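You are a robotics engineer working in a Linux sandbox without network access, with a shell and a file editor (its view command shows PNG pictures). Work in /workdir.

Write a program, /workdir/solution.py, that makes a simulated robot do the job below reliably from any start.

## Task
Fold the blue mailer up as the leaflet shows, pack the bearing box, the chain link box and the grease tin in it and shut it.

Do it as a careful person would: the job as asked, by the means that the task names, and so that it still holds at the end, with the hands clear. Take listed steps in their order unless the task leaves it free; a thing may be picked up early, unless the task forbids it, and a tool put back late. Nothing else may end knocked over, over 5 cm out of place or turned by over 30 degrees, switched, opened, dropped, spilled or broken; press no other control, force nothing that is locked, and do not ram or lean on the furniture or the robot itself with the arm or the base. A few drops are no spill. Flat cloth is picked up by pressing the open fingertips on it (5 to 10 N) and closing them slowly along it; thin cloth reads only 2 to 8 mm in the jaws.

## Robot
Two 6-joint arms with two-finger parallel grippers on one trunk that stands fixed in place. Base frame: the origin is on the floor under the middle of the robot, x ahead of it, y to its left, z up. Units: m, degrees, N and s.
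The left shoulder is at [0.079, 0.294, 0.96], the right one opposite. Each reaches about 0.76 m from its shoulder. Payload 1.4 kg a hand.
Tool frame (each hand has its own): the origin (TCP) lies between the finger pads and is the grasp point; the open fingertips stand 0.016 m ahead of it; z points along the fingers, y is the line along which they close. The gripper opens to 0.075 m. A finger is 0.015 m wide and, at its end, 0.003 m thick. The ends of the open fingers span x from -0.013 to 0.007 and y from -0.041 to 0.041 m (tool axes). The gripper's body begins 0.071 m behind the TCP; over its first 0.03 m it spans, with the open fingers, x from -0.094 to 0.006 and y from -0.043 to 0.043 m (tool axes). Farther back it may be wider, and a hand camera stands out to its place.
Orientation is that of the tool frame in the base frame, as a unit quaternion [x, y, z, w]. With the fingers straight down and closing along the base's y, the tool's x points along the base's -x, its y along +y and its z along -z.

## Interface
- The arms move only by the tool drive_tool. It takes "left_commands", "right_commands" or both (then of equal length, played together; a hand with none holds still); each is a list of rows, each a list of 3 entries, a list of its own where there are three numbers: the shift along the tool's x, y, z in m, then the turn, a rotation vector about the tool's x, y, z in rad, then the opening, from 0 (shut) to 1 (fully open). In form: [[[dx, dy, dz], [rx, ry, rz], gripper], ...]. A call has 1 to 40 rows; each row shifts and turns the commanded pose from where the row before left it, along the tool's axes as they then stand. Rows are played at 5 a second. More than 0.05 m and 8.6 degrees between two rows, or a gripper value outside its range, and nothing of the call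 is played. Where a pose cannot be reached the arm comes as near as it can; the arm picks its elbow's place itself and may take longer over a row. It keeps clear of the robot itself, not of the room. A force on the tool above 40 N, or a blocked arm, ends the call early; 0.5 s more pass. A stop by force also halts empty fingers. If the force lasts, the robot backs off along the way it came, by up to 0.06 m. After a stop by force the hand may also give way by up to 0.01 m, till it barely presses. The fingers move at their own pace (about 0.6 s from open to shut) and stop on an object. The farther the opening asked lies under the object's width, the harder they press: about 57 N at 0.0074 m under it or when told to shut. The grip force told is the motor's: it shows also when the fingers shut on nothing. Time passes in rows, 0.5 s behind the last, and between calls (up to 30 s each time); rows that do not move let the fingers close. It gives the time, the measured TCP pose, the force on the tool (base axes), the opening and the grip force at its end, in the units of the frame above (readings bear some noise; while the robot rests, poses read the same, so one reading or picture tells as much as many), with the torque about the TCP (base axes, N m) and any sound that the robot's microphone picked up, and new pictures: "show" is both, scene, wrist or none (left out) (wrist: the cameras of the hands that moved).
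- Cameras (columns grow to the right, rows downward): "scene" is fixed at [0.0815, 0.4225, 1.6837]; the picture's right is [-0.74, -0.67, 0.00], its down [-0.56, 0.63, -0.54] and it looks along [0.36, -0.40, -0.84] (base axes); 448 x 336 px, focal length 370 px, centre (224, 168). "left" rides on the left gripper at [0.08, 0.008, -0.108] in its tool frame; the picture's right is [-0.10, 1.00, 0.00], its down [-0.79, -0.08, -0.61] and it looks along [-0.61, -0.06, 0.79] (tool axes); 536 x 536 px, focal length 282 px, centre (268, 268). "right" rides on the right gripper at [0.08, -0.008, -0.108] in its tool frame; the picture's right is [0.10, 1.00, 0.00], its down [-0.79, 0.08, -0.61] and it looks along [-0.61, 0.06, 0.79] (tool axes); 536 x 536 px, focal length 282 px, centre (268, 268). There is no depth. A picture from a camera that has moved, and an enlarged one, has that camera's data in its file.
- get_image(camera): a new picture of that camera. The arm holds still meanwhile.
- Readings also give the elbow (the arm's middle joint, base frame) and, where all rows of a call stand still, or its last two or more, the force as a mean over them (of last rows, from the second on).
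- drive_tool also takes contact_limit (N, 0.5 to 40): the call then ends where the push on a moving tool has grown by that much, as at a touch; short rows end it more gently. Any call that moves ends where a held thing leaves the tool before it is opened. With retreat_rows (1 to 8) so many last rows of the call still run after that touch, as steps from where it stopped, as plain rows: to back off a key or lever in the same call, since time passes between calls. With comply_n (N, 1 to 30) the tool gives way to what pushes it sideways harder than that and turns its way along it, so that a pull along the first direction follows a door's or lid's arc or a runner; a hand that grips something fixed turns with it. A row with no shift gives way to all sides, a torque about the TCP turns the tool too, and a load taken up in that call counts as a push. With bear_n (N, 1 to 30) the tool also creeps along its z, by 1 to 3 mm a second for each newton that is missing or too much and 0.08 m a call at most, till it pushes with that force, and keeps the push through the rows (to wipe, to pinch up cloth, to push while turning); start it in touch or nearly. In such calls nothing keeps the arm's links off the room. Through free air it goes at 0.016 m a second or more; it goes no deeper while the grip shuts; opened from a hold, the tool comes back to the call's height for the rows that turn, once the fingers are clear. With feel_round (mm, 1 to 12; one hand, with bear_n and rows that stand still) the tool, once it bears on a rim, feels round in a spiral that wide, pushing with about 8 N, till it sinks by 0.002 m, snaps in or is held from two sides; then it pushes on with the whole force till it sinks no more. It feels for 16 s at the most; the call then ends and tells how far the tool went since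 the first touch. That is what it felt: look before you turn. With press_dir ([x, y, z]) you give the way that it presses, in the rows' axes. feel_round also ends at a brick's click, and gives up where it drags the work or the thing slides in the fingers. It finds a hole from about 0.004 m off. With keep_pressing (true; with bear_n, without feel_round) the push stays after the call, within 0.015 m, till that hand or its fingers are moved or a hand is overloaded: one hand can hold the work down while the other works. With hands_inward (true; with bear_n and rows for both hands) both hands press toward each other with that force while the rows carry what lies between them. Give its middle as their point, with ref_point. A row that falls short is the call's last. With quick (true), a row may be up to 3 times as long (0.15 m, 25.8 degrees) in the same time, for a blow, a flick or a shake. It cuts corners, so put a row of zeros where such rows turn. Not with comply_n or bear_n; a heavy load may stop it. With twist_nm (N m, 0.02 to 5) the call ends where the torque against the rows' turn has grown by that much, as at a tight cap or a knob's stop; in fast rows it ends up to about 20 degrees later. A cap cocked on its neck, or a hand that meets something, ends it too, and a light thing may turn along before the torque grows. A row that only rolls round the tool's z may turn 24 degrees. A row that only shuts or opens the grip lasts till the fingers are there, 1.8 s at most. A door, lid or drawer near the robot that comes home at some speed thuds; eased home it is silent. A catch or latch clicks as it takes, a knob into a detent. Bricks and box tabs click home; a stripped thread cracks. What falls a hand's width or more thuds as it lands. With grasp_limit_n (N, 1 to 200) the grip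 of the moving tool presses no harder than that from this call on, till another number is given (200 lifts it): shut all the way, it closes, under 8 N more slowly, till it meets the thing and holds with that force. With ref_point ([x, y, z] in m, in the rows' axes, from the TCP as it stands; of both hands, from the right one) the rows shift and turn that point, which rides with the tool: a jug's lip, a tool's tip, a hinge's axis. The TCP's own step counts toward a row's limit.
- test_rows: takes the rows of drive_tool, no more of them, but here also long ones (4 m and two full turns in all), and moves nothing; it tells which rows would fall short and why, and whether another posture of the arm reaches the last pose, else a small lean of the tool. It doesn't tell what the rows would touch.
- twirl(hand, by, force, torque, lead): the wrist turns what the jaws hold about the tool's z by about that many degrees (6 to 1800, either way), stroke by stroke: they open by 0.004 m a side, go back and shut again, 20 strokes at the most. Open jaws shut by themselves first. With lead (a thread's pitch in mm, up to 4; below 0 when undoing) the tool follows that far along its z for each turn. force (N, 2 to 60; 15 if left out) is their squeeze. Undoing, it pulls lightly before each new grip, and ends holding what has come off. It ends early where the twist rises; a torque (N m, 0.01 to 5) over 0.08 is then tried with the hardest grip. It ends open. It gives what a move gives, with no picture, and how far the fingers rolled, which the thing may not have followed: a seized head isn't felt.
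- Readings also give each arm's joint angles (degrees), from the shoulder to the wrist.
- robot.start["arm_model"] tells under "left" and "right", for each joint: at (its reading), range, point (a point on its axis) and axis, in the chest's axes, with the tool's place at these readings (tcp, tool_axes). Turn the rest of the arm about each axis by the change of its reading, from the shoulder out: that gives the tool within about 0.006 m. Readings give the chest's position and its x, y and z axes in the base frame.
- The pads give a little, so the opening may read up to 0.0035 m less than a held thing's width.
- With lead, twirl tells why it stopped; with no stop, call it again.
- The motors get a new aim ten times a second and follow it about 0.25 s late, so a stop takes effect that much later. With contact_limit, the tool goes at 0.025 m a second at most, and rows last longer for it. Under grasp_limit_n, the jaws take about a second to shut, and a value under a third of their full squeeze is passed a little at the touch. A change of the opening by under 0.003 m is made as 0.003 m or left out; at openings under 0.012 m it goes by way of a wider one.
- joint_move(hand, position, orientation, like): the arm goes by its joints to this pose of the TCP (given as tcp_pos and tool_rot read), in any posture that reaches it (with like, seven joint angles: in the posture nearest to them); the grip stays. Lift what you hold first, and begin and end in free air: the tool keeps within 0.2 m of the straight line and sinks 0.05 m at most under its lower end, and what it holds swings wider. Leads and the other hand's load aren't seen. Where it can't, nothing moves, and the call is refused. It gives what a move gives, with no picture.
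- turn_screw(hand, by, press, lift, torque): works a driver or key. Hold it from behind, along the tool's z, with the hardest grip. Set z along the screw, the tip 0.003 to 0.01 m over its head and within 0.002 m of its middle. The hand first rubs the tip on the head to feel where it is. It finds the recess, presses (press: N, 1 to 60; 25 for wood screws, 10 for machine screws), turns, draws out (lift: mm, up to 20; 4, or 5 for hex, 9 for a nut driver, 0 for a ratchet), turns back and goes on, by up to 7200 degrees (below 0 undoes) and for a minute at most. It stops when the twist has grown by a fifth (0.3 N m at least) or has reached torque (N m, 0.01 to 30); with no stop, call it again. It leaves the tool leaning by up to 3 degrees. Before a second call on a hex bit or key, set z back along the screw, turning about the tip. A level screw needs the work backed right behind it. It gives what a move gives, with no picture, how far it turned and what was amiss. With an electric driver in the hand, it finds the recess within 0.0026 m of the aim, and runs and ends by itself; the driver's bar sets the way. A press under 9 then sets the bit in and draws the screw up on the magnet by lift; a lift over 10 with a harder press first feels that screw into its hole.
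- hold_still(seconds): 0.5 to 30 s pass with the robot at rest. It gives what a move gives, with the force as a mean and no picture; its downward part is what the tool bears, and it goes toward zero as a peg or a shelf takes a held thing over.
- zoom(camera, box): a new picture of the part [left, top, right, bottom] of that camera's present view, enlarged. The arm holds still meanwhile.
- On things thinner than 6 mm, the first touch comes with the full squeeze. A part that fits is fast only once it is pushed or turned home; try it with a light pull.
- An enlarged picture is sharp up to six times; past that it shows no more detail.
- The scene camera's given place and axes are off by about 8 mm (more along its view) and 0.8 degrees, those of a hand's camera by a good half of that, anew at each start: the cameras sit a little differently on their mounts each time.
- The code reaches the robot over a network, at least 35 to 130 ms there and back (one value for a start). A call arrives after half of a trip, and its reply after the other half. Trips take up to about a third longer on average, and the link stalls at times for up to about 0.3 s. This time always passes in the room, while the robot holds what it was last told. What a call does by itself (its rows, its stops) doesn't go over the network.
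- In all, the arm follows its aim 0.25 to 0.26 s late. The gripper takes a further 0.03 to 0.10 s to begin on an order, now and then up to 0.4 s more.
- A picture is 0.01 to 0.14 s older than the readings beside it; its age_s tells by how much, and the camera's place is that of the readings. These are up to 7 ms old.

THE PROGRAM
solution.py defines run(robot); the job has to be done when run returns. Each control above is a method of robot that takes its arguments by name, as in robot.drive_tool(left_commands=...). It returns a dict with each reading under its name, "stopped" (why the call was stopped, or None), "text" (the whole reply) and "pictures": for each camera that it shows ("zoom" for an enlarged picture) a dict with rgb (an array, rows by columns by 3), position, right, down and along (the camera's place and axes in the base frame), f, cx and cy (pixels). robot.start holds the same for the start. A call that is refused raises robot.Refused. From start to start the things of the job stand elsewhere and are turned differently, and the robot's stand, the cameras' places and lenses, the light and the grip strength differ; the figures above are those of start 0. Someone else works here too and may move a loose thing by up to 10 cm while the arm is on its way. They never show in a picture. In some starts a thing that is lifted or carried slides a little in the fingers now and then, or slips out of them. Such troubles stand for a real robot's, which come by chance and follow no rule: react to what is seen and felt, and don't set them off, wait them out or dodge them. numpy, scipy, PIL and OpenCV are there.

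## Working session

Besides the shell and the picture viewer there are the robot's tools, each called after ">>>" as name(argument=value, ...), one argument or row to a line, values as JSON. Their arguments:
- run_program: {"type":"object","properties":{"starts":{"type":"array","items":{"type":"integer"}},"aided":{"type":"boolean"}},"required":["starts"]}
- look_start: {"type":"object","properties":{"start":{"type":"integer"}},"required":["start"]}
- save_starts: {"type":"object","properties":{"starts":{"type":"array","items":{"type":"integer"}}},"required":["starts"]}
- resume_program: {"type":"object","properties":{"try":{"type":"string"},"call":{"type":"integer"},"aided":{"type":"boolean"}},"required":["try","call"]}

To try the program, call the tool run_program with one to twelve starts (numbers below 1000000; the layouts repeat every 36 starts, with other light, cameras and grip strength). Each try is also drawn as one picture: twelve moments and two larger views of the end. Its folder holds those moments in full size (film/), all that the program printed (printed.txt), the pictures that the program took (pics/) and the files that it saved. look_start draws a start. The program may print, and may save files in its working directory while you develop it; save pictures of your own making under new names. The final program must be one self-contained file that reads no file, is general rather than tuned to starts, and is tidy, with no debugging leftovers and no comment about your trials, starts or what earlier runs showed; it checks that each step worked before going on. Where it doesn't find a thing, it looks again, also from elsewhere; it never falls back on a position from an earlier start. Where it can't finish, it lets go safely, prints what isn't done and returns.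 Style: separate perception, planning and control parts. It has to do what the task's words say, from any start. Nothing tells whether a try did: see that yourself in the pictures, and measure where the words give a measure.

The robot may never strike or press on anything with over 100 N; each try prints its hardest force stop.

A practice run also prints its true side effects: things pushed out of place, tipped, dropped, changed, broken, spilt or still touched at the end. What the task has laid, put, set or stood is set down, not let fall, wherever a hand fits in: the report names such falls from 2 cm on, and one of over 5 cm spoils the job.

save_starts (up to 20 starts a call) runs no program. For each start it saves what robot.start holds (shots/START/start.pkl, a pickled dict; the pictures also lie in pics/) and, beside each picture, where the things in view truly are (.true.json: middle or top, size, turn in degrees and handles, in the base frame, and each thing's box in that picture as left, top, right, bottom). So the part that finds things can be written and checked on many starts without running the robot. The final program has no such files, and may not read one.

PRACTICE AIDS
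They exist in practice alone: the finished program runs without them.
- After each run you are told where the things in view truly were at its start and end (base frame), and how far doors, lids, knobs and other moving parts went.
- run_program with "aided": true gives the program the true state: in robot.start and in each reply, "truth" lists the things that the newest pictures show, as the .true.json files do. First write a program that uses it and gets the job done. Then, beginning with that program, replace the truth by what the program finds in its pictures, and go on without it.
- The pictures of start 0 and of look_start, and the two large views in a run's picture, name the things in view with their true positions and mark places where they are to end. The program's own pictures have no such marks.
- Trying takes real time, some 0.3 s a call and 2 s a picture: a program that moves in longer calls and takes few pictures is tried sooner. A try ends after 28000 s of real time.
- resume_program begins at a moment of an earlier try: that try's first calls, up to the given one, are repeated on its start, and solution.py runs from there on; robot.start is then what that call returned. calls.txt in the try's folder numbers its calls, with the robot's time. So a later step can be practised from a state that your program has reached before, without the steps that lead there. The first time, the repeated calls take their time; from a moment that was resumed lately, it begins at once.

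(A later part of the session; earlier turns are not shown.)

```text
truly, at the end (base frame, m): blue mailer middle [0.384, 0.24, 0.741], turned -89.0 degrees; bearing box middle [0.353, -0.187, 0.752], turned 154.0 degrees; blue mailer inside top [0.388, 0.24, 0.743], turned -89.0 degrees; chain link box middle [0.39, -0.123, 0.752], turned 147.0 degrees; grease tin middle [0.426, -0.059, 0.753], turned 150.0 degrees; blue mailer left inner wall middle [0.382, 0.41, 0.806], turned to 0.7 degrees (shut 90.0, open 0.0); blue mailer left wall top middle [0.382, 0.385, 0.783], turned to 2.1 degrees (shut 90.0, open 0.0); blue mailer left front ear middle [0.344, 0.329, 0.777], turned to 89.5 degrees (shut 90.0, open 0.0); blue mailer left lid wing middle [0.473, 0.346, 0.855], turned to -0.0 degrees (shut 90.0, open 0.0); blue mailer left outer wall middle [0.383, 0.358, 0.761], turned to 38.8 degrees (shut 90.0, open 0.0); blue mailer left back ear middle [0.424, 0.331, 0.778], turned to 87.2 degrees (shut 90.0, open 0.0); blue mailer tuck flap middle [0.498, 0.241, 0.934], turned to -0.0 degrees (shut 90.0, open 0.0); blue mailer front wall middle [0.32, 0.239, 0.772], turned to 76.8 degrees (shut 90.0, open 0.0); spares tray middle [0.39, -0.125, 0.745], turned 150.0 degrees; blue mailer lid middle [0.474, 0.241, 0.855], turned to -0.1 degrees (shut 90.0, open 0.0); blue mailer back wall middle [0.45, 0.24, 0.772], turned to 73.6 degrees (shut 90.0, open 0.0)
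truly, parts that move: blue mailer front wall turns from 90 (shut) to 0 (open) degrees: 0 at the start, 0 to 150.4 on the way, 76.8 at the end; blue mailer right front ear turns from 90 (shut) to 0 (open) degrees: -0 at the start, -32.1 to 170.6 on the way, 91.2 at the end; blue mailer left front ear turns from 90 (shut) to 0 (open) degrees: -0 at the start, -35.3 to 168.7 on the way, 89.5 at the end; blue mailer right outer wall turns from 90 (shut) to 0 (open) degrees: -0 at the start, -2.4 to 1.5 on the way, 0 at the end; blue mailer left outer wall turns from 90 (shut) to 0 (open) degrees: -0 at the start, -0 to 84.7 on the way, 38.8 at the end; blue mailer right wall top turns from 90 (shut) to 0 (open) degrees: 0 at the start, -0.3 to 0.6 on the way, -0.1 at the end; blue mailer left wall top turns from 90 (shut) to 0 (open) degrees: 0 at the start, -0.1 to 14.1 on the way, 2.1 at the end; blue mailer back wall turns from 90 (shut) to 0 (open) degrees: -0 at the start, -0 to 84.9 on the way, 73.6 at the end
Stopped: the outer_right wall would not rise.
Not done: raise the right side wall
Not done: roll in the right side wall
Not done: roll in the left side wall
Not done: pack the spares
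Not done: bend the lid's right wing
Not done: bend the lid's left wing
Not done: bend the tuck flap
Not done: shut the lid

start 206: the program ran to its end; ended at 1767 s after 590 calls; force stops 0; side effects: none; picture: runs/112_start206/film.png
truly, at the start (base frame, m): blue mailer middle [0.395, 0.21, 0.741], turned -103.0 degrees; bearing box middle [0.469, -0.272, 0.752], turned -160.0 degrees; blue mailer inside top [0.399, 0.209, 0.743], turned -103.0 degrees; chain link box middle [0.45, -0.2, 0.752], turned -167.0 degrees; grease tin middle [0.43, -0.131, 0.753], turned -164.0 degrees; blue mailer right inner wall middle [0.352, 0.021, 0.741], turned to 0.0 degrees (shut 90.0, open 0.0); spares tray middle [0.45, -0.2, 0.745], turned -164.0 degrees; blue mailer right wall top middle [0.359, 0.054, 0.741], turned to 0.0 degrees (shut 90.0, open 0.0); blue mailer right front ear middle [0.285, 0.118, 0.741], turned to -0.0 degrees (shut 90.0, open 0.0); blue mailer right outer wall middle [0.367, 0.088, 0.741], turned to -0.0 degrees (shut 90.0, open 0.0); blue mailer front wall middle [0.31, 0.23, 0.741], turned to 0.0 degrees (shut 90.0, open 0.0); blue mailer right back ear middle [0.454, 0.079, 0.741], turned to 0.0 degrees (shut 90.0, open 0.0); blue mailer right lid wing middle [0.542, 0.068, 0.741], turned to 0.0 degrees (shut 90.0, open 0.0); blue mailer back wall middle [0.481, 0.19, 0.741], turned to -0.0 degrees (shut 90.0, open 0.0); mailer leaflet middle [0.668, -0.179, 0.873], turned -88.0 degrees; blue mailer left front ear middle [0.337, 0.342, 0.741], turned to -0.0 degrees (shut 90.0, open 0.0)
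truly, at the end (base frame, m): blue mailer middle [0.384, 0.118, 0.741], turned -110.0 degrees; spares tray middle [0.45, -0.2, 0.745], turned -164.0 degrees; blue mailer left wall top middle [0.415, 0.202, 0.805], turned to 80.8 degrees (shut 90.0, open 0.0); blue mailer left front ear middle [0.385, 0.213, 0.772], turned to 89.5 degrees (shut 90.0, open 0.0); blue mailer left outer wall middle [0.416, 0.205, 0.773], turned to 89.6 degrees (shut 90.0, open 0.0); blue mailer left lid wing middle [0.413, 0.195, 0.779], turned to 89.1 degrees (shut 90.0, open 0.0); blue mailer left inner wall middle [0.414, 0.199, 0.775], turned to 98.5 degrees (shut 90.0, open 0.0); blue mailer right wall top middle [0.353, 0.033, 0.805], turned to 80.0 degrees (shut 90.0, open 0.0); blue mailer front wall middle [0.331, 0.137, 0.773], turned to 89.3 degrees (shut 90.0, open 0.0); blue mailer tuck flap middle [0.334, 0.136, 0.773], turned to 88.6 degrees (shut 90.0, open 0.0); blue mailer lid middle [0.385, 0.117, 0.803], turned to 91.0 degrees (shut 90.0, open 0.0); blue mailer right outer wall middle [0.352, 0.03, 0.773], turned to 89.6 degrees (shut 90.0, open 0.0); mailer leaflet middle [0.668, -0.179, 0.873], turned -88.0 degrees; blue mailer right inner wall middle [0.354, 0.036, 0.775], turned to 99.2 degrees (shut 90.0, open 0.0); blue mailer right lid wing middle [0.357, 0.04, 0.779], turned to 90.6 degrees (shut 90.0, open 0.0)
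truly, parts that move: blue mailer right inner wall turns from 90 (shut) to 0 (open) degrees: 0 at the start, -0.6 to 111.7 on the way, 99.2 at the end; blue mailer right wall top turns from 90 (shut) to 0 (open) degrees: 0 at the start, -0.6 to 93.7 on the way, 80 at the end; blue mailer right front ear turns from 90 (shut) to 0 (open) degrees: -0 at the start, -37.1 to 169.2 on the way, 89.5 at the end; blue mailer right outer wall turns from 90 (shut) to 0 (open) degrees: -0 at the start, -3.2 to 90.4 on the way, 89.6 at the end; blue mailer front wall turns from 90 (shut) to 0 (open) degrees: 0 at the start, 0 to 151.9 on the way, 89.3 at the end; blue mailer right back ear turns from 90 (shut) to 0 (open) degrees: 0 at the start, -31.8 to 165.9 on the way, 89.5 at the end; blue mailer right lid wing turns from 90 (shut) to 0 (open) degrees: 0 at the start, 0 to 168.4 on the way, 90.6 at the end; blue mailer back wall turns from 90 (shut) to 0 (open) degrees: -0 at the start, -0 to 149.2 on the way, 91 at the end

start 207: the program ran to its end; ended at 1614 s after 529 calls; force stops 0; side effects: none; picture: runs/112_start207/film.png
truly, at the start (base frame, m): blue mailer middle [0.453, 0.166, 0.741], turned -107.0 degrees; bearing box middle [0.457, -0.303, 0.752], turned -164.0 degrees; blue mailer inside top [0.457, 0.165, 0.743], turned -107.0 degrees; chain link box middle [0.442, -0.231, 0.752], turned -171.0 degrees; grease tin middle [0.426, -0.161, 0.753], turned -168.0 degrees; blue mailer right front ear middle [0.336, 0.082, 0.741], turned to -0.0 degrees (shut 90.0, open 0.0); spares tray middle [0.442, -0.231, 0.745], turned -168.0 degrees; blue mailer front wall middle [0.369, 0.192, 0.741], turned to 0.0 degrees (shut 90.0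, open 0.0); blue mailer right outer wall middle [0.416, 0.047, 0.741], turned to -0.0 degrees (shut 90.0, open 0.0); blue mailer right wall top middle [0.406, 0.014, 0.741], turned to 0.0 degrees (shut 90.0, open 0.0); blue mailer right inner wall middle [0.396, -0.019, 0.741], turned to 0.0 degrees (shut 90.0, open 0.0); blue mailer left front ear middle [0.404, 0.302, 0.741], turned to -0.0 degrees (shut 90.0, open 0.0); blue mailer right back ear middle [0.502, 0.031, 0.741], turned to 0.0 degrees (shut 90.0, open 0.0); blue mailer back wall middle [0.537, 0.14, 0.741], turned to -0.0 degrees (shut 90.0, open 0.0); blue mailer left outer wall middle [0.49, 0.286, 0.741], turned to -0.0 degrees (shut 90.0, open 0.0); mailer leaflet middle [0.684, -0.247, 0.873], turned -92.0 degrees
truly, at the end (base frame, m): blue mailer middle [0.384, 0.118, 0.741], turned -111.0 degrees; spares tray middle [0.443, -0.231, 0.745], turned -168.0 degrees; blue mailer left wall top middle [0.416, 0.202, 0.805], turned to 81.1 degrees (shut 90.0, open 0.0); blue mailer left front ear middle [0.387, 0.213, 0.772], turned to 89.6 degrees (shut 90.0, open 0.0); blue mailer left outer wall middle [0.417, 0.205, 0.773], turned to 89.6 degrees (shut 90.0, open 0.0); blue mailer left lid wing middle [0.414, 0.194, 0.78], turned to 90.1 degrees (shut 90.0, open 0.0); blue mailer left inner wall middle [0.415, 0.198, 0.775], turned to 98.1 degrees (shut 90.0, open 0.0); blue mailer right wall top middle [0.352, 0.033, 0.805], turned to 80.4 degrees (shut 90.0, open 0.0); blue mailer front wall middle [0.331, 0.138, 0.773], turned to 89.3 degrees (shut 90.0, open 0.0); blue mailer tuck flap middle [0.334, 0.137, 0.774], turned to 89.2 degrees (shut 90.0, open 0.0); blue mailer lid middle [0.385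, 0.117, 0.803], turned to 90.4 degrees (shut 90.0, open 0.0); blue mailer right outer wall middle [0.351, 0.03, 0.773], turned to 89.6 degrees (shut 90.0, open 0.0); mailer leaflet middle [0.684, -0.247, 0.873], turned -92.0 degrees; blue mailer right inner wall middle [0.354, 0.037, 0.775], turned to 98.9 degrees (shut 90.0, open 0.0); blue mailer right lid wing middle [0.356, 0.042, 0.78], turned to 93.3 degrees (shut 90.0, open 0.0)
truly, parts that move: blue mailer right front ear turns from 90 (shut) to 0 (open) degrees: -0 at the start, -34.5 to 164.4 on the way, 89.5 at the end; blue mailer front wall turns from 90 (shut) to 0 (open) degrees: 0 at the start, 0 to 151.1 on the way, 89.3 at the end; blue mailer right outer wall turns from 90 (shut) to 0 (open) degrees: -0 at the start, -4 to 90.4 on the way, 89.6 at the end; blue mailer right wall top turns from 90 (shut) to 0 (open) degrees: 0 at the start, -0.5 to 95.5 on the way, 80.4 at the end; blue mailer right inner wall turns from 90 (shut) to 0 (open) degrees: 0 at the start, -0.2 to 109.9 on the way, 98.9 at the end; blue mailer left front ear turns from 90 (shut) to 0 (open) degrees: -0 at the start, -37.5 to 170.1 on the way, 89.6 at the end; blue mailer right back ear turns from 90 (shut) to 0 (open) degrees: 0 at the start, -35.8 to 170.1 on the way, 89.5 at the end; blue mailer back wall turns from 90 (shut) to 0 (open) degrees: -0 at the start, -0 to 91.1 on the way, 91 at the end

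start 208: the program ran to its end; ended at 3440 s after 1222 calls; force stops 1, the hardest at 40 N; side effects: none; picture: runs/112_start208/film.png
truly, at the start (base frame, m): blue mailer middle [0.485, 0.222, 0.741], turned -107.0 degrees; bearing box middle [0.487, -0.245, 0.752], turned -178.0 degrees; blue mailer inside top [0.489, 0.221, 0.743], turned -107.0 degrees; chain link box middle [0.49, -0.171, 0.752], turned 175.0 degrees; grease tin middle [0.493, -0.099, 0.753], turned 178.0 degrees; blue mailer right front ear middle [0.368, 0.139, 0.741], turned to -0.0 degrees (shut 90.0, open 0.0); blue mailer front wall middle [0.401, 0.248, 0.741], turned to 0.0 degrees (shut 90.0, open 0.0); blue mailer right outer wall middle [0.447, 0.103, 0.741], turned to -0.0 degrees (shut 90.0, open 0.0); blue mailer right wall top middle [0.437, 0.07, 0.741], turned to 0.0 degrees (shut 90.0, open 0.0); blue mailer right inner wall middle [0.427, 0.037, 0.741], turned to 0.0 degrees (shut 90.0, open 0.0); blue mailer left front ear middle [0.437, 0.358, 0.741], turned to -0.0 degrees (shut 90.0, open 0.0); blue mailer right back ear middle [0.533, 0.086, 0.741], turned to 0.0 degrees (shut 90.0, open 0.0); blue mailer back wall middle [0.569, 0.196, 0.741], turned to -0.0 degrees (shut 90.0, open 0.0); blue mailer left outer wall middle [0.522, 0.341, 0.741], turned to -0.0 degrees (shut 90.0, open 0.0); blue mailer left wall top middle [0.533, 0.375, 0.741], turned to 0.0 degrees (shut 90.0, open 0.0); spares tray middle [0.49, -0.171, 0.745], turned 178.0 degrees
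truly, at the end (base frame, m): blue mailer middle [0.4, 0.24, 0.741], turned -81.0 degrees; bearing box middle [0.487, -0.245, 0.752], turned -178.0 degrees; chain link box middle [0.49, -0.171, 0.752], turned 175.0 degrees; grease tin middle [0.493, -0.099, 0.753], turned 178.0 degrees; blue mailer left inner wall middle [0.37, 0.416, 0.795], turned to 0.8 degrees (shut 90.0, open 0.0); blue mailer left lid wing middle [0.451, 0.355, 0.859], turned to -1.1 degrees (shut 90.0, open 0.0); blue mailer left wall top middle [0.375, 0.389, 0.775], turned to 5.5 degrees (shut 90.0, open 0.0); blue mailer left front ear middle [0.351, 0.326, 0.773], turned to 82.9 degrees (shut 90.0, open 0.0); blue mailer left outer wall middle [0.38, 0.359, 0.757], turned to 30.1 degrees (shut 90.0, open 0.0); blue mailer tuck flap middle [0.476, 0.253, 0.941], turned to -0.0 degrees (shut 90.0, open 0.0); blue mailer left back ear middle [0.419, 0.336, 0.774], turned to 85.5 degrees (shut 90.0, open 0.0); blue mailer lid middle [0.467, 0.251, 0.859], turned to -0.9 degrees (shut 90.0, open 0.0); blue mailer front wall middle [0.342, 0.23, 0.773], turned to 85.9 degrees (shut 90.0, open 0.0); spares tray middle [0.49, -0.171, 0.745], turned 178.0 degrees; blue mailer back wall middle [0.458, 0.25, 0.773], turned to 84.5 degrees (shut 90.0, open 0.0); blue mailer right lid wing middle [0.471, 0.149, 0.861], turned to 35.3 degrees (shut 90.0, open 0.0)
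truly, parts that move: blue mailer right front ear turns from 90 (shut) to 0 (open) degrees: -0 at the start, -34.6 to 170.7 on the way, 89.4 at the end; blue mailer front wall turns from 90 (shut) to 0 (open) degrees: 0 at the start, 0 to 151.2 on the way, 85.9 at the end; blue mailer right outer wall turns from 90 (shut) to 0 (open) degrees: -0 at the start, -2.6 to 90.5 on the way, 51.9 at the end; blue mailer right wall top turns from 90 (shut) to 0 (open) degrees: 0 at the start, -0.6 to 65.4 on the way, 35.6 at the end; blue mailer right inner wall turns from 90 (shut) to 0 (open) degrees: 0 at the start, -0.7 to 121.8 on the way, 73.4 at the end; blue mailer left front ear turns from 90 (shut) to 0 (open) degrees: -0 at the start, -37.6 to 171.8 on the way, 82.9 at the end; blue mailer right back ear turns from 90 (shut) to 0 (open) degrees: 0 at the start, -33.9 to 165.9 on the way, 88.2 at the end; blue mailer back wall turns from 90 (shut) to 0 (open) degrees: -0 at the start, -0 to 149.6 on the way, 84.5 at the end
Stopped: the tabs of the inner_right wall would not click home.
Not done: roll in the right side wall
Not done: roll in the left side wall
Not done: pack the spares
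Not done: bend the lid's right wing
Not done: bend the lid's left wing
Not done: bend the tuck flap
Not done: shut the lid

start 209: the program ran to its end; ended at 1600 s after 543 calls; force stops 0; side effects: none; picture: runs/112_start209/film.png
truly, at the start (base frame, m): blue mailer middle [0.475, 0.181, 0.741], turned -86.0 degrees; bearing box middle [0.357, -0.168, 0.752], turned 92.0 degrees; blue mailer inside top [0.479, 0.181, 0.743], turned -86.0 degrees; chain link box middle [0.431, -0.171, 0.752], turned 85.0 degrees; grease tin middle [0.503, -0.173, 0.753], turned 88.0 degrees; blue mailer front wall middle [0.388, 0.175, 0.741], turned to 0.0 degrees (shut 90.0, open 0.0); blue mailer right front ear middle [0.396, 0.061, 0.741], turned to -0.0 degrees (shut 90.0, open 0.0); spares tray middle [0.431, -0.171, 0.745], turned 88.0 degrees; blue mailer left front ear middle [0.382, 0.29, 0.741], turned to -0.0 degrees (shut 90.0, open 0.0); blue mailer right outer wall middle [0.483, 0.056, 0.741], turned to -0.0 degrees (shut 90.0, open 0.0); blue mailer right wall top middle [0.485, 0.021, 0.741], turned to 0.0 degrees (shut 90.0, open 0.0); blue mailer right inner wall middle [0.488, -0.013, 0.741], turned to 0.0 degrees (shut 90.0, open 0.0); blue mailer left outer wall middle [0.467, 0.306, 0.741], turned to -0.0 degrees (shut 90.0, open 0.0); blue mailer back wall middle [0.563, 0.187, 0.741], turned to -0.0 degrees (shut 90.0, open 0.0); blue mailer right back ear middle [0.569, 0.072, 0.741], turned to 0.0 degrees (shut 90.0, open 0.0); blue mailer left wall top middle [0.465, 0.34, 0.741], turned to 0.0 degrees (shut 90.0, open 0.0)
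truly, at the end (base frame, m): spares tray middle [0.431, -0.171, 0.745], turned 88.0 degrees; blue mailer left wall top middle [0.405, 0.201, 0.805], turned to 80.6 degrees (shut 90.0, open 0.0); blue mailer left front ear middle [0.375, 0.212, 0.772], turned to 89.6 degrees (shut 90.0, open 0.0); blue mailer left outer wall middle [0.406, 0.204, 0.773], turned to 89.6 degrees (shut 90.0, open 0.0); blue mailer left lid wing middle [0.403, 0.193, 0.779], turned to 89.1 degrees (shut 90.0, open 0.0); blue mailer left inner wall middle [0.404, 0.197, 0.775], turned to 98.6 degrees (shut 90.0, open 0.0); blue mailer right wall top middle [0.341, 0.032, 0.805], turned to 81.3 degrees (shut 90.0, open 0.0); blue mailer front wall middle [0.32, 0.137, 0.773], turned to 89.3 degrees (shut 90.0, open 0.0); blue mailer tuck flap middle [0.322, 0.136, 0.773], turned to 88.7 degrees (shut 90.0, open 0.0); blue mailer lid middle [0.373, 0.116, 0.803], turned to 90.9 degrees (shut 90.0, open 0.0); blue mailer right outer wall middle [0.339, 0.029, 0.773], turned to 89.6 degrees (shut 90.0, open 0.0); mailer leaflet middle [0.677, -0.21, 0.873], turned -90.0 degrees; blue mailer right inner wall middle [0.342, 0.036, 0.775], turned to 97.9 degrees (shut 90.0, open 0.0)
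truly, parts that move: blue mailer front wall turns from 90 (shut) to 0 (open) degrees: 0 at the start, 0 to 150.2 on the way, 89.3 at the end; blue mailer right front ear turns from 90 (shut) to 0 (open) degrees: -0 at the start, -31.5 to 168.8 on the way, 89.5 at the end; blue mailer left front ear turns from 90 (shut) to 0 (open) degrees: -0 at the start, -34.5 to 170.1 on the way, 89.6 at the end; blue mailer right outer wall turns from 90 (shut) to 0 (open) degrees: -0 at the start, -1.8 to 90.4 on the way, 89.6 at the end; blue mailer right wall top turns from 90 (shut) to 0 (open) degrees: 0 at the start, -0.5 to 98.5 on the way, 81.3 at the end; blue mailer right inner wall turns from 90 (shut) to 0 (open) degrees: 0 at the start, -0.5 to 112.1 on the way, 97.9 at the end; blue mailer left outer wall turns from 90 (shut) to 0 (open) degrees: -0 at the start, -0 to 90.4 on the way, 89.6 at the end; blue mailer back wall turns from 90 (shut) to 0 (open) degrees: -0 at the start, -0 to 91.1 on the way, 91.1 at the end

start 210: the program ran to its end; ended at 4011 s after 1485 calls; force stops 0; side effects: none; picture: runs/112_start210/film.png
truly, at the start (base frame, m): blue mailer middle [0.404, 0.174, 0.741], turned -94.0 degrees; bearing box middle [0.264, -0.139, 0.752], turned 96.0 degrees; blue mailer inside top [0.408, 0.174, 0.743], turned -94.0 degrees; chain link box middle [0.338, -0.137, 0.752], turned 89.0 degrees; grease tin middle [0.41, -0.135, 0.753], turned 92.0 degrees; spares tray middle [0.338, -0.137, 0.745], turned 92.0 degrees; blue mailer right inner wall middle [0.392, -0.019, 0.741], turned to 0.0 degrees (shut 90.0, open 0.0); blue mailer front wall middle [0.316, 0.18, 0.741], turned to 0.0 degrees (shut 90.0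, open 0.0); blue mailer right front ear middle [0.31, 0.065, 0.741], turned to -0.0 degrees (shut 90.0, open 0.0); blue mailer right wall top middle [0.394, 0.015, 0.741], turned to 0.0 degrees (shut 90.0, open 0.0); blue mailer right outer wall middle [0.396, 0.05, 0.741], turned to -0.0 degrees (shut 90.0, open 0.0); blue mailer left front ear middle [0.324, 0.294, 0.741], turned to -0.0 degrees (shut 90.0, open 0.0); blue mailer left outer wall middle [0.411, 0.299, 0.741], turned to -0.0 degrees (shut 90.0, open 0.0); mailer leaflet middle [0.591, -0.22, 0.873], turned -90.0 degrees; blue mailer back wall middle [0.492, 0.169, 0.741], turned to -0.0 degrees (shut 90.0, open 0.0); blue mailer right back ear middle [0.483, 0.054, 0.741], turned to 0.0 degrees (shut 90.0, open 0.0)
truly, at the end (base frame, m): blue mailer middle [0.379, 0.239, 0.741], turned -82.0 degrees; bearing box middle [0.264, -0.139, 0.752], turned 96.0 degrees; chain link box middle [0.338, -0.137, 0.752], turned 89.0 degrees; grease tin middle [0.41, -0.135, 0.753], turned 92.0 degrees; blue mailer left lid wing middle [0.434, 0.353, 0.859], turned to -1.2 degrees (shut 90.0, open 0.0); blue mailer left front ear middle [0.331, 0.33, 0.773], turned to 73.8 degrees (shut 90.0, open 0.0); blue mailer tuck flap middle [0.458, 0.25, 0.941], turned to -0.0 degrees (shut 90.0, open 0.0); blue mailer left outer wall middle [0.362, 0.361, 0.751], turned to 17.6 degrees (shut 90.0, open 0.0); blue mailer left back ear middle [0.401, 0.334, 0.774], turned to 86.7 degrees (shut 90.0, open 0.0); blue mailer lid middle [0.448, 0.249, 0.859], turned to -0.9 degrees (shut 90.0, open 0.0); spares tray middle [0.338, -0.137, 0.745], turned 92.0 degrees; blue mailer front wall middle [0.321, 0.231, 0.773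], turned to 85.7 degrees (shut 90.0, open 0.0); mailer leaflet middle [0.591, -0.22, 0.873], turned -90.0 degrees; blue mailer back wall middle [0.438, 0.247, 0.773], turned to 83.9 degrees (shut 90.0, open 0.0); blue mailer right lid wing middle [0.463, 0.144, 0.859], turned to -0.0 degrees (shut 90.0, open 0.0); blue mailer right inner wall middle [0.393, 0.138, 0.807], turned to 70.2 degrees (shut 90.0, open 0.0)
truly, parts that move: blue mailer right inner wall turns from 90 (shut) to 0 (open) degrees: 0 at the start, -0.2 to 117.5 on the way, 70.2 at the end; blue mailer front wall turns from 90 (shut) to 0 (open) degrees: 0 at the start, 0 to 150.5 on the way, 85.7 at the end; blue mailer right front ear turns from 90 (shut) to 0 (open) degrees: -0 at the start, -32.4 to 167.3 on the way, 89.4 at the end; blue mailer right wall top turns from 90 (shut) to 0 (open) degrees: 0 at the start, -0.3 to 71 on the way, 40.9 at the end; blue mailer right outer wall turns from 90 (shut) to 0 (open) degrees: -0 at the start, -4.8 to 90.4 on the way, 51.8 at the end; blue mailer left front ear turns from 90 (shut) to 0 (open) degrees: -0 at the start, -35.5 to 171.6 on the way, 73.8 at the end; blue mailer left outer wall turns from 90 (shut) to 0 (open) degrees: -0 at the start, -0 to 85.2 on the way, 17.6 at the end; blue mailer back wall turns from 90 (shut) to 0 (open) degrees: -0 at the start, -0 to 89.5 on the way, 83.9 at the end
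Stopped: the tabs of the inner_right wall would not click home.
Not done: roll in the right side wall
Not done: roll in the left side wall
Not done: pack the spares
Not done: bend the lid's right wing
Not done: bend the lid's left wing
Not done: bend the tuck flap
Not done: shut the lid

start 211: the program ran to its end; ended at 1418 s after 473 calls; force stops 0; side effects: none; picture: runs/112_start211/film.png
truly, at the start (base frame, m): blue mailer middle [0.421, 0.239, 0.741], turned -75.0 degrees; bearing box middle [0.397, -0.113, 0.752], turned 2.0 degrees; blue mailer inside top [0.425, 0.24, 0.743], turned -75.0 degrees; chain link box middle [0.394, -0.187, 0.752], turned -5.0 degrees; grease tin middle [0.391, -0.259, 0.753], turned -2.0 degrees; blue mailer front wall middle [0.337, 0.216, 0.741], turned to 0.0 degrees (shut 90.0, open 0.0); blue mailer right front ear middle [0.368, 0.105, 0.741], turned to -0.0 degrees (shut 90.0, open 0.0); spares tray middle [0.394, -0.187, 0.745], turned -2.0 degrees; blue mailer right outer wall middle [0.454, 0.119, 0.741], turned to -0.0 degrees (shut 90.0, open 0.0); blue mailer left front ear middle [0.307, 0.327, 0.741], turned to -0.0 degrees (shut 90.0, open 0.0); blue mailer right wall top middle [0.464, 0.085, 0.741], turned to 0.0 degrees (shut 90.0, open 0.0); blue mailer back wall middle [0.506, 0.263, 0.741], turned to -0.0 degrees (shut 90.0, open 0.0); blue mailer left outer wall middle [0.388, 0.36, 0.741], turned to -0.0 degrees (shut 90.0, open 0.0); blue mailer right inner wall middle [0.473, 0.052, 0.741], turned to 0.0 degrees (shut 90.0, open 0.0); blue mailer right back ear middle [0.535, 0.151, 0.741], turned to 0.0 degrees (shut 90.0, open 0.0); blue mailer left wall top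 middle [0.379, 0.393, 0.741], turned to 0.0 degrees (shut 90.0, open 0.0)
truly, at the end (base frame, m): blue mailer middle [0.396, 0.112, 0.741], turned -110.0 degrees; spares tray middle [0.394, -0.187, 0.745], turned -2.0 degrees; blue mailer left wall top middle [0.427, 0.197, 0.805], turned to 82.2 degrees (shut 90.0, open 0.0); blue mailer left front ear middle [0.397, 0.208, 0.772], turned to 89.5 degrees (shut 90.0, open 0.0); mailer leaflet middle [0.617, -0.223, 0.873], turned -92.0 degrees; blue mailer left outer wall middle [0.428, 0.2, 0.773], turned to 89.6 degrees (shut 90.0, open 0.0); blue mailer left lid wing middle [0.425, 0.189, 0.78], turned to 89.0 degrees (shut 90.0, open 0.0); blue mailer left inner wall middle [0.426, 0.193, 0.774], turned to 97.1 degrees (shut 90.0, open 0.0); blue mailer front wall middle [0.342, 0.132, 0.773], turned to 89.3 degrees (shut 90.0, open 0.0); blue mailer right wall top middle [0.364, 0.028, 0.805], turned to 80.7 degrees (shut 90.0, open 0.0); blue mailer tuck flap middle [0.345, 0.131, 0.773], turned to 89.1 degrees (shut 90.0, open 0.0); blue mailer lid middle [0.396, 0.112, 0.803], turned to 90.5 degrees (shut 90.0, open 0.0); blue mailer right outer wall middle [0.363, 0.025, 0.773], turned to 89.6 degrees (shut 90.0, open 0.0); blue mailer right inner wall middle [0.366, 0.031, 0.775], turned to 98.5 degrees (shut 90.0, open 0.0); blue mailer right lid wing middle [0.368, 0.036, 0.78], turned to 91.8 degrees (shut 90.0, open 0.0)
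truly, parts that move: blue mailer front wall turns from 90 (shut) to 0 (open) degrees: 0 at the start, 0 to 149.9 on the way, 89.3 at the end; blue mailer right front ear turns from 90 (shut) to 0 (open) degrees: -0 at the start, -30.4 to 169.3 on the way, 89.5 at the end; blue mailer right outer wall turns from 90 (shut) to 0 (open) degrees: -0 at the start, -3.5 to 90.4 on the way, 89.6 at the end; blue mailer left front ear turns from 90 (shut) to 0 (open) degrees: -0 at the start, -33.5 to 171.1 on the way, 89.5 at the end; blue mailer right wall top turns from 90 (shut) to 0 (open) degrees: 0 at the start, -0.7 to 96.2 on the way, 80.7 at the end; blue mailer back wall turns from 90 (shut) to 0 (open) degrees: -0 at the start, -0 to 150.1 on the way, 91.1 at the end; blue mailer left outer wall turns from 90 (shut) to 0 (open) degrees: -0 at the start, -0 to 90.4 on the way, 89.6 at the end; blue mailer right inner wall turns from 90 (shut) to 0 (open) degrees: 0 at the start, -1.4 to 109.9 on the way, 98.5 at the end
```

```bash
cd /workdir; cp solution.py sol_112.py; for s in 205 208 210; do ls runs/112_start$s | tr '\n' ' '; ls runs/112_start$s/pics | wc -l; done; head -5 runs/112_start205/calls.txt | cut -c1-250; ls runs/112_start205/pics | sed -n '1,4p;200,204p'
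```

```text
calls.txt film film.png pics printed.txt solution.py 694
calls.txt film film.png pics printed.txt solution.py 714
calls.txt film film.png pics printed.txt solution.py 932
1 1.6 s drive_tool
2 1.6 s get_image
3 1.7 s get_image
4 1.8 s get_image
5 2.1 s get_image
000_left.json
000_left.png
000_right.json
000_right.png
195_right.png
197_left.json
197_left.png
198_right.json
198_right.png
```

View /workdir/runs/112_start205/film.png

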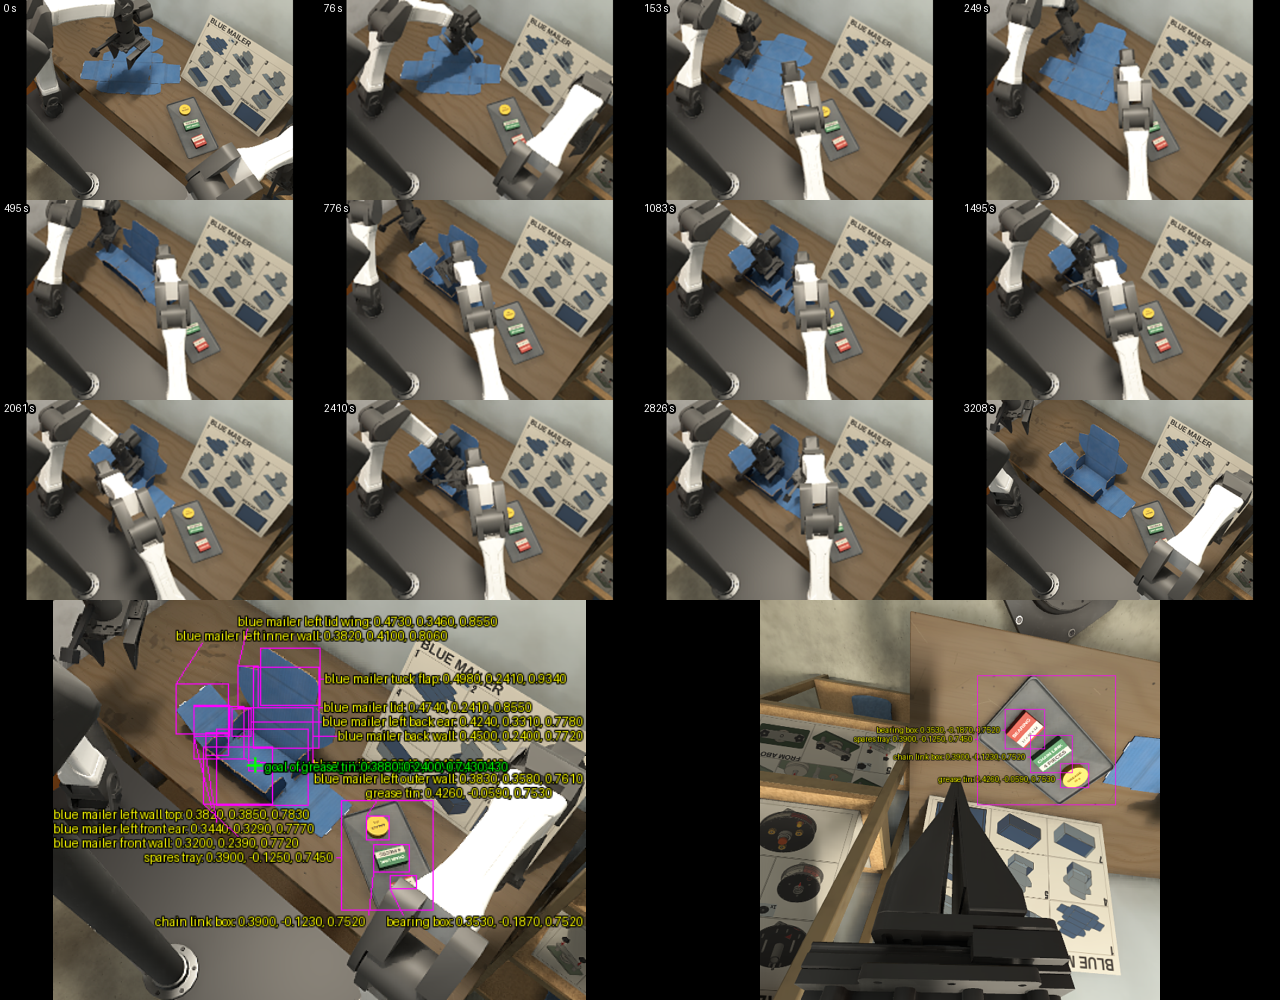

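```bash
cd /workdir; grep -n "^def side_lifts\|^def side_raises\|^def lift_stroke\|^def raise_stroke" dev/e_strokes.py; sed -n 205,279p dev/e_strokes.py
```

```text
193:def lift_stroke(root, last, along, length, bow, top, pushes, lean, flip, mailer):
236:def side_lifts(side, extra):
278:def side_raises(side):
        radial = unit(point - hinge.centre)
        return Step(at(R, point - under * (radial if slope > 90 else EZ), corner),
                    force=-force * radial - down * EZ, bends=bends, **more)

    def pushing(slope):
        under = np.interp(slope, (50, 80), (0.0015, 0.011))
        return step(slope, -0.004, under, np.interp(slope, *zip(*pushes)), speed=0.008 + min(slope, 90) / 1800)

    rest = rest_angle(top - bow)
    back = [step(slope, -0.004, 0.008) for slope in np.linspace(top, rest + bow / 2, 5)[1:]]
    back.append(step(rest + bow / 2 - 10, 0.014, 0))
    return Stroke(
        handled=tuple(carried_by(root)),
        approach=[step(0, 0.005, -0.04, gap=0.0), step(0, 0.005, -0.006)],
        touch=[step(0, 0.005, 0.002, speed=0.015)] + [step(0, 0.005, 0.0025, down=4)] * 3
        + [step(0, -0.004, 0.0025, 9, down=3, speed=0.01)] * 2 + [step(0, -0.004, 0.0025, 7.5, down=1.5)] * 2,
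        work=[step(0, -0.004, 0.0015, 7, speed=0.002)]
        + [pushing(slope) for slope in (*range(3, 43, 3), *range(48, top + 1, 7))],
        leave=back + [Step(back[-1].pose.shifted(0.025 * EZ), bends={last: 0, root: rest})])


def ear_lifts(wall):
    ear, along = sided("ear_" + wall, 1), -0.005 if wall == "back" else 0.005
    return [partial(lift_stroke, ear, ear, along, 0.0525, 0, 111, ((40, 6), (75, 0)), 0, flip) for flip in (-1, 1)]


def curled(side, outer, roll):
    """The bends of a side wall whose inner half is rolled over by this angle."""
    return {sided("outer", side): outer, sided("inner", side): roll / 2}


def side_lifts(side, extra):
    """The push soon fades: a hard one would buckle the side at the wall's top instead of its foot."""
    pushes = (9, 6 + extra), (27, 2.5 + extra), (50, 2.5 + extra), (70, 0)
    return [[partial(lift_stroke, *curled(side, 0, 0), 0.0, 0.0608, 20, 104, pushes, lean, flip) for flip in (-1, 1)]
            for lean in (0, 10, 18, 26)]


def ears_of(side):
    return sided("ear_front", side), sided("ear_back", side)


def side_panels(side):
    return tuple(sided(name, side) for name in ("outer", "top", "inner")) + ears_of(side)


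def raise_side_stroke(side, tilt, lean, flip, mailer):
    """Shut fingers get under the edge of a side that stands off the bench, and raise it as one flap."""
    outer, inner = curled(side, 0, 0)
    wall, now, rolled = Swing(mailer, outer), mailer.angles[outer], 2 * mailer.angles[inner]
    R, corner = pusher(-wall.out, lean, tilt, flip)

    def edge(bends):
        return Swing(mailer.bent(bends), inner).point(bends[inner], 0.0608, -CARD / 2)

    def step(angle, roll, behind=0.0, force=0.0, down=0.0, **more):
        bends, slope = curled(side, angle, roll), angle + roll
        depth = np.interp(slope, (55, 90), (min(0.011, height - 0.001), 0.02))
        point = edge(bends) - depth * wall.radial(max(slope, 100 - tilt)) + behind * wall.out
        return Step(at(R, point, corner), force=-force * wall.out - down * EZ, bends=bends, **more)

    height, roll = edge(curled(side, now, rolled))[2] - BENCH, max(rolled, 16)
    down, start, clear = 2 * (height < 0.012), step(now, rolled, 0.013), step(42, rolled, 0.014)
    return Stroke(
        handled=side_panels(side),
        approach=[Step(start.pose.shifted(0.04 * EZ), gap=0.0), Step(start.pose.shifted(0.006 * EZ))],
        touch=[step(now, rolled, 0.013, down=down, speed=0.015)] * 3 + [step(now, rolled, 0, 2.5, speed=0.015)] * 2,
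        work=[step(angle, min(roll, rolled + angle - now), force=np.interp(angle, (0, 20, 45), (2.5, 1.5, 1)),
                   speed=0.015 + angle / 2000) for angle in np.linspace(now, 84, 16)],
        leave=[step(84 - 42 * k, roll + k * (rolled - roll)) for k in np.linspace(0.2, 1, 5)]
        + [clear, Step(clear.pose.shifted(0.04 * EZ))])


def side_raises(side):
    return [[partial(raise_side_stroke, side, 28, lean, flip) for flip in (-1, 1)] for lean in (0, 10, 18, 26)]
```

```bash
cd /workdir; for s in 200 201 202 205 208 210 211; do echo $s $(stat -c %y runs/112_start$s/solution.py runs/112_start$s/pics/000_left.png runs/112_start$s/film.png | cut -c12-19); done; for d in runs/108_start*; do echo -n "$(stat -c %y $d/film.png | cut -c12-16) "; done; stat -c %y dev_103 runs/107_start124/film.png | cut -c12-19
python3 - <<'EOF'
import glob,re,cv2,numpy as np
rows=[]
for s in (208,210):
    c=[l.split() for l in open(f'runs/112_start{s}/calls.txt')]
    t={int(x[0]):float(x[1]) for x in c}
    fs=sorted(glob.glob(f'runs/112_start{s}/pics/*_right.png'),key=lambda f:int(re.findall(r'(\d+)_right',f)[0]))
    fs=[f for f in fs if t.get(int(re.findall(r'(\d+)_right',f)[0]),0)>880]
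    pick=fs[:8]+fs[-6:-2]
    ims=[cv2.putText(cv2.resize(cv2.imread(f),(268,268)),f'{s} #'+re.findall(r'(\d+)_right',f)[0],(4,16),0,.55,(0,255,255),2) for f in pick]
    rows+=[np.hstack(ims[:6]),np.hstack(ims[6:])]
cv2.imwrite('tmp/f112.png',np.vstack(rows))
EOF
grep -h "STAGE s08" -A14 runs/101_start97/log.txt | grep -v see# | cut -c1-150
```

```text
200 03:47:43 00:00:00 00:00:00
201 03:47:43 00:00:00 00:00:00
202 03:47:16 00:00:00 00:00:00
205 03:47:15 00:00:00 00:00:00
208 03:47:28 00:00:00 00:00:00
210 03:47:28 00:00:00 00:00:00
211 03:47:28 00:00:00 00:00:00
00:00 00:00 00:00 00:00 00:00 00:00 00:00 00:00 00:00 00:00 00:00 00:00 00:16:49
00:00:00
STAGE s08 raise the right side wall #403 t955
plan R lift outer_right inner_right 0.0 0.061 20 104 (9, 6.0)..[70 0] 0 -1 m11 
plan L press left [0  0.025 0  ] (15, 0, 0) m19 
plan R lift outer_right inner_right 0.0 0.061 20 104 (9, 6.7)..[70 0] 0 -1 m11 
      #427 innerR=14 outerR=37 topR=15
      #428 innerR=6 outerR=85 topR=11
      #429 innerR=1 topR=5
```

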